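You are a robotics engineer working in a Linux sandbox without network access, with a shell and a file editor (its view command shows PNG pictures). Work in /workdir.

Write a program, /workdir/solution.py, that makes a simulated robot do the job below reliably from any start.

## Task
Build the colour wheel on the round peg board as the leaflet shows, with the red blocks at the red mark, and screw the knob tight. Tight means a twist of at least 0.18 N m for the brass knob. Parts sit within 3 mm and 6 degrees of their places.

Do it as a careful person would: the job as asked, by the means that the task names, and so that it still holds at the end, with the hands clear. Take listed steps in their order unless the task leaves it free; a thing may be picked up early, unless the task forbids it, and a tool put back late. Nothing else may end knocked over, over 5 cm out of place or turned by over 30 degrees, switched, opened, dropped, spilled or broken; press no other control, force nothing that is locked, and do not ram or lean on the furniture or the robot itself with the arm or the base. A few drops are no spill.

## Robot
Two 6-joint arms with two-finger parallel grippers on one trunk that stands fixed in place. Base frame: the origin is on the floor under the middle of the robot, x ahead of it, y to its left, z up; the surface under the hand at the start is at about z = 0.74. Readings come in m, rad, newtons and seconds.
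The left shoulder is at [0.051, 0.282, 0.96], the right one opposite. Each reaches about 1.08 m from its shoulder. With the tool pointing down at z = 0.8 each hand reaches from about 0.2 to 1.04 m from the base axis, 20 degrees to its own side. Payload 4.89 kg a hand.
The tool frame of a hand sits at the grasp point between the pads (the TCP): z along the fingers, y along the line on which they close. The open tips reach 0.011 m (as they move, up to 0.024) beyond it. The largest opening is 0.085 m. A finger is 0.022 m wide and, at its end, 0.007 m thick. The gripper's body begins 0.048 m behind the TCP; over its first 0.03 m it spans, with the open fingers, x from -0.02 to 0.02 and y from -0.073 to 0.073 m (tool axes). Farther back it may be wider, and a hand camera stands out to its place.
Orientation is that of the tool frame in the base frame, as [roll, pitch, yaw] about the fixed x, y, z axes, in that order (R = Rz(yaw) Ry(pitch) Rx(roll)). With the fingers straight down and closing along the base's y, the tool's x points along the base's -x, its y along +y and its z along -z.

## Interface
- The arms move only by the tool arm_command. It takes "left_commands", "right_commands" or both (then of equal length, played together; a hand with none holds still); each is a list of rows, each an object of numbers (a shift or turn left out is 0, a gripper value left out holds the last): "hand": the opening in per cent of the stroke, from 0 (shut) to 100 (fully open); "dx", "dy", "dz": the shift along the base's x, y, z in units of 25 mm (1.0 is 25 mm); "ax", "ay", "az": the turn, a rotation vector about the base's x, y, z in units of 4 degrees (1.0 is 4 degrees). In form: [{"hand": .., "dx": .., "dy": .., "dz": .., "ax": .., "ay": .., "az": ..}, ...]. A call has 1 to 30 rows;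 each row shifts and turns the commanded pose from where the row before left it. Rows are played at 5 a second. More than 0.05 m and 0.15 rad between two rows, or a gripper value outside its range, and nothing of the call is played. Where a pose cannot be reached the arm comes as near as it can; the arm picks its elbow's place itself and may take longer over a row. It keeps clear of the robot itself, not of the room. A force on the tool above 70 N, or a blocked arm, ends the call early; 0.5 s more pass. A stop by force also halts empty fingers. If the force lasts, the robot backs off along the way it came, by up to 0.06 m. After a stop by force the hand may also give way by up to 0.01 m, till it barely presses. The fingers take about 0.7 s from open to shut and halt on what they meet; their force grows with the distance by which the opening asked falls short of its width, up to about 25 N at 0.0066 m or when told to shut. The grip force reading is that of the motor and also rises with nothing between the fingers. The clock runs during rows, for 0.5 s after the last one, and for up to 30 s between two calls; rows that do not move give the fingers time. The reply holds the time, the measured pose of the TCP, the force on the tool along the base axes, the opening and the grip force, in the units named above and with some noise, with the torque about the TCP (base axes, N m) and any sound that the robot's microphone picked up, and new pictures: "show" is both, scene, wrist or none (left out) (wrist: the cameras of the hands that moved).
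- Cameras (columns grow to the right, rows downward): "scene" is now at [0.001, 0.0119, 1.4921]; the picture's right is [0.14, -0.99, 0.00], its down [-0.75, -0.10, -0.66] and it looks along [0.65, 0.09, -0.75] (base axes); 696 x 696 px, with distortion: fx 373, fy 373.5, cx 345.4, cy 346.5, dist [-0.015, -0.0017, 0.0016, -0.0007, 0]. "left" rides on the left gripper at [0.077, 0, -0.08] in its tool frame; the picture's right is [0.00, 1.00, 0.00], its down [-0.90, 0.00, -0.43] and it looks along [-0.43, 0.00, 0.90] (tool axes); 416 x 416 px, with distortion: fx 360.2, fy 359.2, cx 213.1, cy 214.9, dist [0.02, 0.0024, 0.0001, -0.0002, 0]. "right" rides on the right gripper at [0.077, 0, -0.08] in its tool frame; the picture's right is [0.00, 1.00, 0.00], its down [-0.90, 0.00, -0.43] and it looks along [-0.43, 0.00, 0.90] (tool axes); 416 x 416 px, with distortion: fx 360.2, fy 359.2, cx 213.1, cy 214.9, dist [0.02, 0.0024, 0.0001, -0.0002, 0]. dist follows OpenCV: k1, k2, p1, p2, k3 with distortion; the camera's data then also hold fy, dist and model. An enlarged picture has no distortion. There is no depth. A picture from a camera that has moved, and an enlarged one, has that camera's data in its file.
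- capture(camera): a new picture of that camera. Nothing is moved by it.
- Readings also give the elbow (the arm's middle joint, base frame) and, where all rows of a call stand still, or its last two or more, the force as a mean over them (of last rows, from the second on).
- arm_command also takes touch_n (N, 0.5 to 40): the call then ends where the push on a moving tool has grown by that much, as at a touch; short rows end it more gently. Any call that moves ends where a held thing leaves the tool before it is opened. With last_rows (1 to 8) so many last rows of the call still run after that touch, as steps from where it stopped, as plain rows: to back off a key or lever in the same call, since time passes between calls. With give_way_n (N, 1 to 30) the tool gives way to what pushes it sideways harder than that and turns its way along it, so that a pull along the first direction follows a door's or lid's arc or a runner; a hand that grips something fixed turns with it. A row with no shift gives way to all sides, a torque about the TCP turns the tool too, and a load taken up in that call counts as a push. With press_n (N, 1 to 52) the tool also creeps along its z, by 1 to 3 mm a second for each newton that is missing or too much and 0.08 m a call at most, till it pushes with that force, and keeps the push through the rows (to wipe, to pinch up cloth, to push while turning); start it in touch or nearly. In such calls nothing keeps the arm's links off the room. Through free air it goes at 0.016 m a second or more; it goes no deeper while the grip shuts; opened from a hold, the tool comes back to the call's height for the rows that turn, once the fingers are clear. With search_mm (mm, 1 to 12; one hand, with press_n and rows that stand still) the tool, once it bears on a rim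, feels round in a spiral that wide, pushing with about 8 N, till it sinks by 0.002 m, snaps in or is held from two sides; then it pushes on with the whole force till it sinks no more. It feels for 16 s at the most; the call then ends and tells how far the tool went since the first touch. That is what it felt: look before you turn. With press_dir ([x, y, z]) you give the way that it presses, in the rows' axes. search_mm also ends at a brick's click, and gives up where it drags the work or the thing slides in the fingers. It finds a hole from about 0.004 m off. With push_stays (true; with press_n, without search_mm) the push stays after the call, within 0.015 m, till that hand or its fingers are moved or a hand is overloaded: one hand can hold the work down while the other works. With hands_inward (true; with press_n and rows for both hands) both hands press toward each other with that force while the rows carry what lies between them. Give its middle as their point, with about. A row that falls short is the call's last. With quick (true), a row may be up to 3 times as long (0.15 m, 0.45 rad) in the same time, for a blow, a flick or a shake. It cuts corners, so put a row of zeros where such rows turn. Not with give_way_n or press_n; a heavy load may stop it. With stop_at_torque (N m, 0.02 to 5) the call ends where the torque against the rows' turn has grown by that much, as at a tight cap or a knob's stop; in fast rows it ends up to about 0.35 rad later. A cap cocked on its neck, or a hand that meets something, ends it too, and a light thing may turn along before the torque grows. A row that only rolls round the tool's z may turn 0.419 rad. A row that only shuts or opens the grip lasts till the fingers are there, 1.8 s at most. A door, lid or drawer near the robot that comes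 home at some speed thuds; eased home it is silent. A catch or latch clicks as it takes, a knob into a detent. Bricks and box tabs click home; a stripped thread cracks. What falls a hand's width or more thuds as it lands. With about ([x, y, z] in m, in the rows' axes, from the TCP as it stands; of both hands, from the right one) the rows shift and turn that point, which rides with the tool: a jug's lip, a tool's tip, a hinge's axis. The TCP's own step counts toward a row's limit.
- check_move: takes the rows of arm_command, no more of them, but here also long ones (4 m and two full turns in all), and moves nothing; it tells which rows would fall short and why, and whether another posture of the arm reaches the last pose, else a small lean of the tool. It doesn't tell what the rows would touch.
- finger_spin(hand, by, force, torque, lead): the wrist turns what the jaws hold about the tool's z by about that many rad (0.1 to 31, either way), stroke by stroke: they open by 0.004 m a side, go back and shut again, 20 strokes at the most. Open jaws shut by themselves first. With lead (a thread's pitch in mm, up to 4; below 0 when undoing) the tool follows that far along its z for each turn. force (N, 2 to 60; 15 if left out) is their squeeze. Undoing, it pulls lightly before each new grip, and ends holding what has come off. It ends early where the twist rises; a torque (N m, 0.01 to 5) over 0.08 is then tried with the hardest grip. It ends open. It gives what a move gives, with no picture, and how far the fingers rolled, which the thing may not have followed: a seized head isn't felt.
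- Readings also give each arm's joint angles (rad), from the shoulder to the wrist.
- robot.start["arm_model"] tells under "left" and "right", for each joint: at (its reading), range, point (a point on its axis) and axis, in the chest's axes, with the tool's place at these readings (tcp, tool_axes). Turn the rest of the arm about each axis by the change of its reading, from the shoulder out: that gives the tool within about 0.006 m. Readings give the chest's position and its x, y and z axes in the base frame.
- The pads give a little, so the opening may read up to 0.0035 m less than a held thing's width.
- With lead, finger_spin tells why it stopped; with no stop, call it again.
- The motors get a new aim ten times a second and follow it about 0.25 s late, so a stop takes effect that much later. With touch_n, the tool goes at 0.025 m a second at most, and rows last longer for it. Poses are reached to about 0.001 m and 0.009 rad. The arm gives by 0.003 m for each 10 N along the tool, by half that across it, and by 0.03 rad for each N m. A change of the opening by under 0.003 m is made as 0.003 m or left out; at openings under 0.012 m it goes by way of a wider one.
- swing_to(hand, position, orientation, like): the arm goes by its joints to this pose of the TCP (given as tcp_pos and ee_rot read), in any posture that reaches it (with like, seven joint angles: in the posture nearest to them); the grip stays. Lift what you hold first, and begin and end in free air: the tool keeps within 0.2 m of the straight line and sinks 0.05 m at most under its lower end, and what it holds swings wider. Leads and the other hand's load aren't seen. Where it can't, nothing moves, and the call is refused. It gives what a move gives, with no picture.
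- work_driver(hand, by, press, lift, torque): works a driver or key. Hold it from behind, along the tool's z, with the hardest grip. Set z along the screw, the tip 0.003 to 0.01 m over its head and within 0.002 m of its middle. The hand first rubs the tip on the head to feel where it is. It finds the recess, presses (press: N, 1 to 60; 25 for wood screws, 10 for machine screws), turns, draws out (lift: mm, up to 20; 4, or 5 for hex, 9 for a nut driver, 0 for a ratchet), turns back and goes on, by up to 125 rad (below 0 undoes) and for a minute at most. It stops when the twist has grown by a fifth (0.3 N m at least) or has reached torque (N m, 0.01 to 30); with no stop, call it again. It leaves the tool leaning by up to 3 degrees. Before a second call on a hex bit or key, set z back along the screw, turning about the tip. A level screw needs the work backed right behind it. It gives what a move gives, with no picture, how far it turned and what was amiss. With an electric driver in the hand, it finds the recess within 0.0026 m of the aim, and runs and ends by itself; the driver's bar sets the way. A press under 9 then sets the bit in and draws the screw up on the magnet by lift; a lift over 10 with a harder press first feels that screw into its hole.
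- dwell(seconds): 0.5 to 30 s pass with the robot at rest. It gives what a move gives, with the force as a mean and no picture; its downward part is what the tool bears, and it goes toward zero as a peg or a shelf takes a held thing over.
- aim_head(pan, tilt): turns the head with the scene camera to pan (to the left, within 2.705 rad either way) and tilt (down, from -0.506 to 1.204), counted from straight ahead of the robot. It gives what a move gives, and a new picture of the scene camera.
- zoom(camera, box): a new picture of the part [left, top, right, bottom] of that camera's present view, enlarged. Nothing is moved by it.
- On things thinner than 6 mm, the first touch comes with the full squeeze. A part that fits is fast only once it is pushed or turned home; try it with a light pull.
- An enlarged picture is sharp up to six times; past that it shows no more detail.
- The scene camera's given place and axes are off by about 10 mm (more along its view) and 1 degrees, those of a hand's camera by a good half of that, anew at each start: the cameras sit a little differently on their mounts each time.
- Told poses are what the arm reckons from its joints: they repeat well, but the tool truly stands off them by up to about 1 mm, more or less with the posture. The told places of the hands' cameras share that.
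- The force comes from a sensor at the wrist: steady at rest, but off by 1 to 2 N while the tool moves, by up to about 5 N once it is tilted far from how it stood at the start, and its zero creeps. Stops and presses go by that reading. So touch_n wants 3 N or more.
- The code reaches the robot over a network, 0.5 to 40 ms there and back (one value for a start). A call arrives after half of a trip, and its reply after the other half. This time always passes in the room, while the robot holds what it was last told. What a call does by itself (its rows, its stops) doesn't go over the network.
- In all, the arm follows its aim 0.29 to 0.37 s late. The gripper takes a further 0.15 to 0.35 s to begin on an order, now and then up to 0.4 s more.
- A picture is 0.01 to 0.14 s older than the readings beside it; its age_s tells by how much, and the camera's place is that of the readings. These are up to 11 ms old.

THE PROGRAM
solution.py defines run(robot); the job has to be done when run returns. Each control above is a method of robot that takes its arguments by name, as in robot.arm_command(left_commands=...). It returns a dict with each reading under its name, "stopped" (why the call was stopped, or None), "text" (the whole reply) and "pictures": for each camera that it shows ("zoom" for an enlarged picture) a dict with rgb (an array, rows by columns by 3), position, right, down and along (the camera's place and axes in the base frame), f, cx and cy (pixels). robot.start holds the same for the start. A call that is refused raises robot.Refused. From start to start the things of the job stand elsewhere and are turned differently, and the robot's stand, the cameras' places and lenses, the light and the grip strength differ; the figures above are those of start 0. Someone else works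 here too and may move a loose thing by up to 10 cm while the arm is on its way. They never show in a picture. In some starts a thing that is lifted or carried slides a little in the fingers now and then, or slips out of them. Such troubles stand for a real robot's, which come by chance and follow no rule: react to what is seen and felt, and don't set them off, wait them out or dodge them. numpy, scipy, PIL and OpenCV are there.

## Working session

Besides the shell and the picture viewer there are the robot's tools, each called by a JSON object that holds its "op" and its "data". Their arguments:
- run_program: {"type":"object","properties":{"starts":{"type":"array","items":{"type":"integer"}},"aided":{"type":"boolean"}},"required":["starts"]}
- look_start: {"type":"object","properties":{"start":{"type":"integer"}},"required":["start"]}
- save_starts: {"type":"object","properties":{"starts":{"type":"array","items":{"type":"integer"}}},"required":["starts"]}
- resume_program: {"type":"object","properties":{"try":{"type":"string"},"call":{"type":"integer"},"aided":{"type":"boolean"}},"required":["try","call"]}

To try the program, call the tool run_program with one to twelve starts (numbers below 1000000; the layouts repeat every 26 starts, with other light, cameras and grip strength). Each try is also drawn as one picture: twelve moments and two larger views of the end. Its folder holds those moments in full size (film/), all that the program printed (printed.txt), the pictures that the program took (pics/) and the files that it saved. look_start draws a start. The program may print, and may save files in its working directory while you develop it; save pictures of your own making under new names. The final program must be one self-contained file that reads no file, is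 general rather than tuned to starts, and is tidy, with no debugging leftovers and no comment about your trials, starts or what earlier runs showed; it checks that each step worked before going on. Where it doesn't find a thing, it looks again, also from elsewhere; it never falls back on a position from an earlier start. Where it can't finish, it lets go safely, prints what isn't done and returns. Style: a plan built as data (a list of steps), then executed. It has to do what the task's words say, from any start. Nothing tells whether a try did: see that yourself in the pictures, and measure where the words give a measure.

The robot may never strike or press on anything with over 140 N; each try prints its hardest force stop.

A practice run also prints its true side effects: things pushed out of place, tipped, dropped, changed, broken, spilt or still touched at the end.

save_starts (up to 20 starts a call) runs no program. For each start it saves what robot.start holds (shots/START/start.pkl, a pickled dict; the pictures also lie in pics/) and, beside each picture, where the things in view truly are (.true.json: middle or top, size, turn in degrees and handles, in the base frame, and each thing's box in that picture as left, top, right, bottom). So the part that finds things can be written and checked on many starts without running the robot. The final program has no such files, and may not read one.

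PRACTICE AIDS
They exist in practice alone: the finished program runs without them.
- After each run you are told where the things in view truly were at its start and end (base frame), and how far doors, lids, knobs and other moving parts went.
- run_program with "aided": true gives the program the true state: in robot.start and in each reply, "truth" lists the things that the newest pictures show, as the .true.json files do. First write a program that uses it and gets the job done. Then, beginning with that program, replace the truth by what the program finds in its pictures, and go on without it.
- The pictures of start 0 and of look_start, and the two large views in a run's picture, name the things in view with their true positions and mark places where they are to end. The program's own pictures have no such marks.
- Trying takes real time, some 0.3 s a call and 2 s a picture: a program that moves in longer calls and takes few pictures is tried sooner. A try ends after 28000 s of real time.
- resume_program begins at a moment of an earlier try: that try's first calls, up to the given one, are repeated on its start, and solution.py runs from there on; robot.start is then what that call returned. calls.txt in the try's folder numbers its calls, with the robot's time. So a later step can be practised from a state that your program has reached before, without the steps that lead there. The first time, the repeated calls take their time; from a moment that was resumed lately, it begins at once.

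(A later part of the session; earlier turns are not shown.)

View /workdir/pics/e225.png

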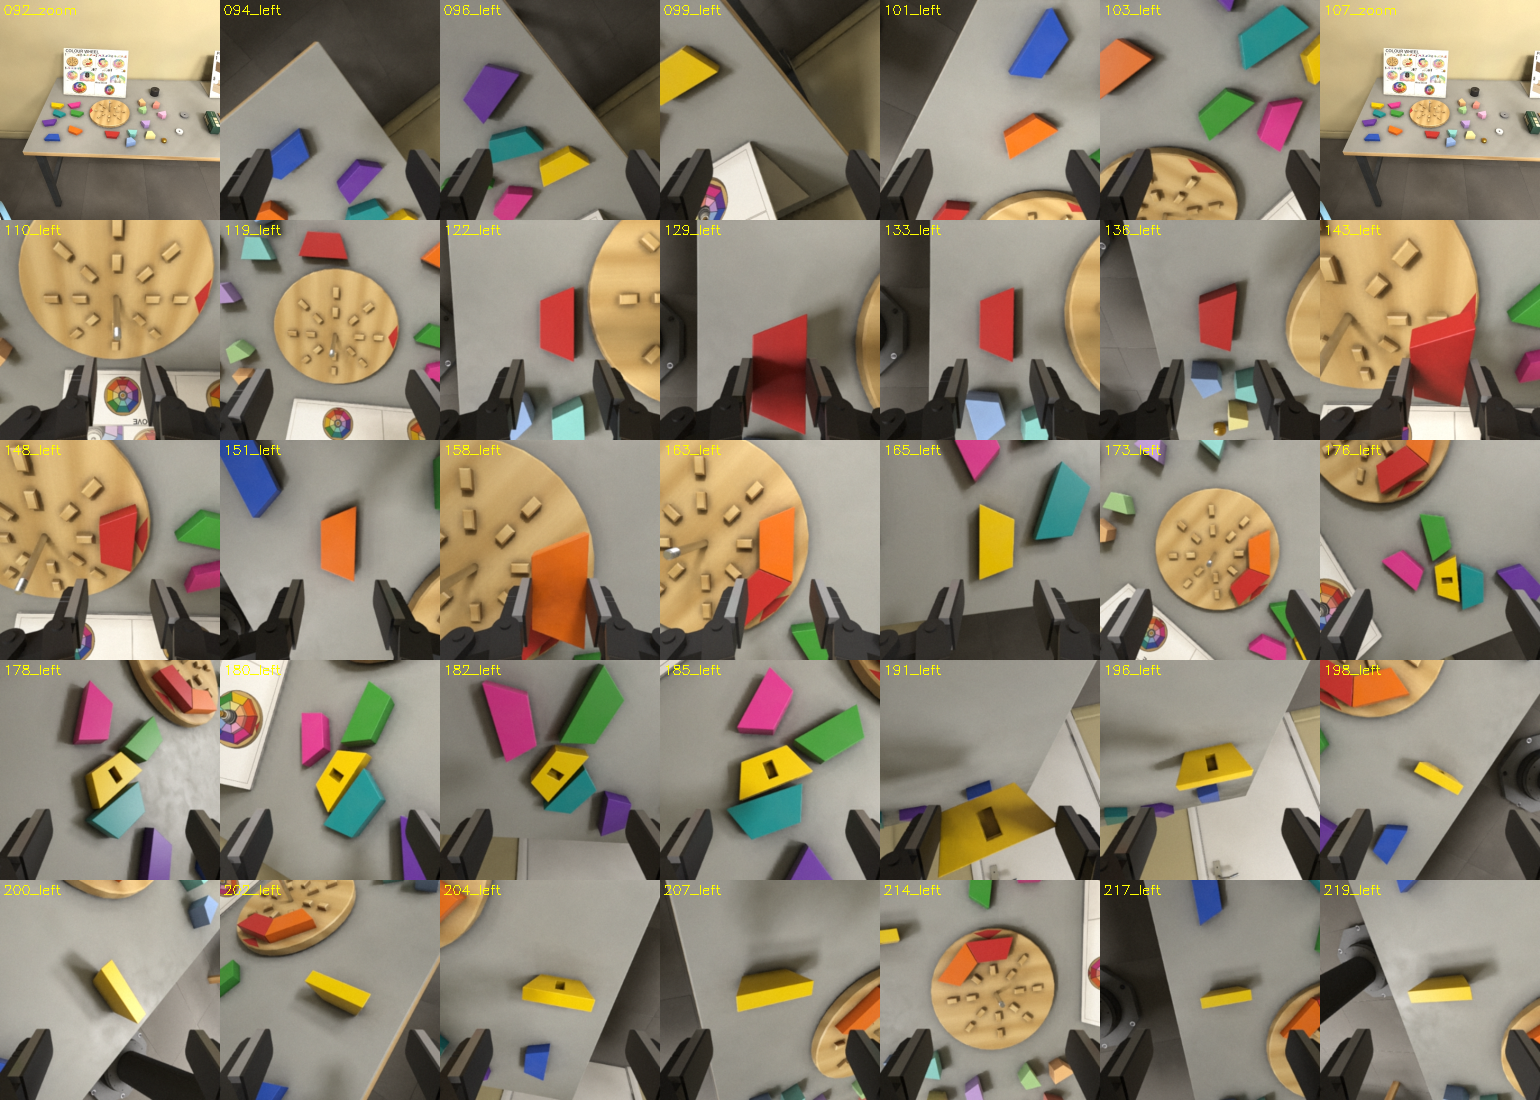

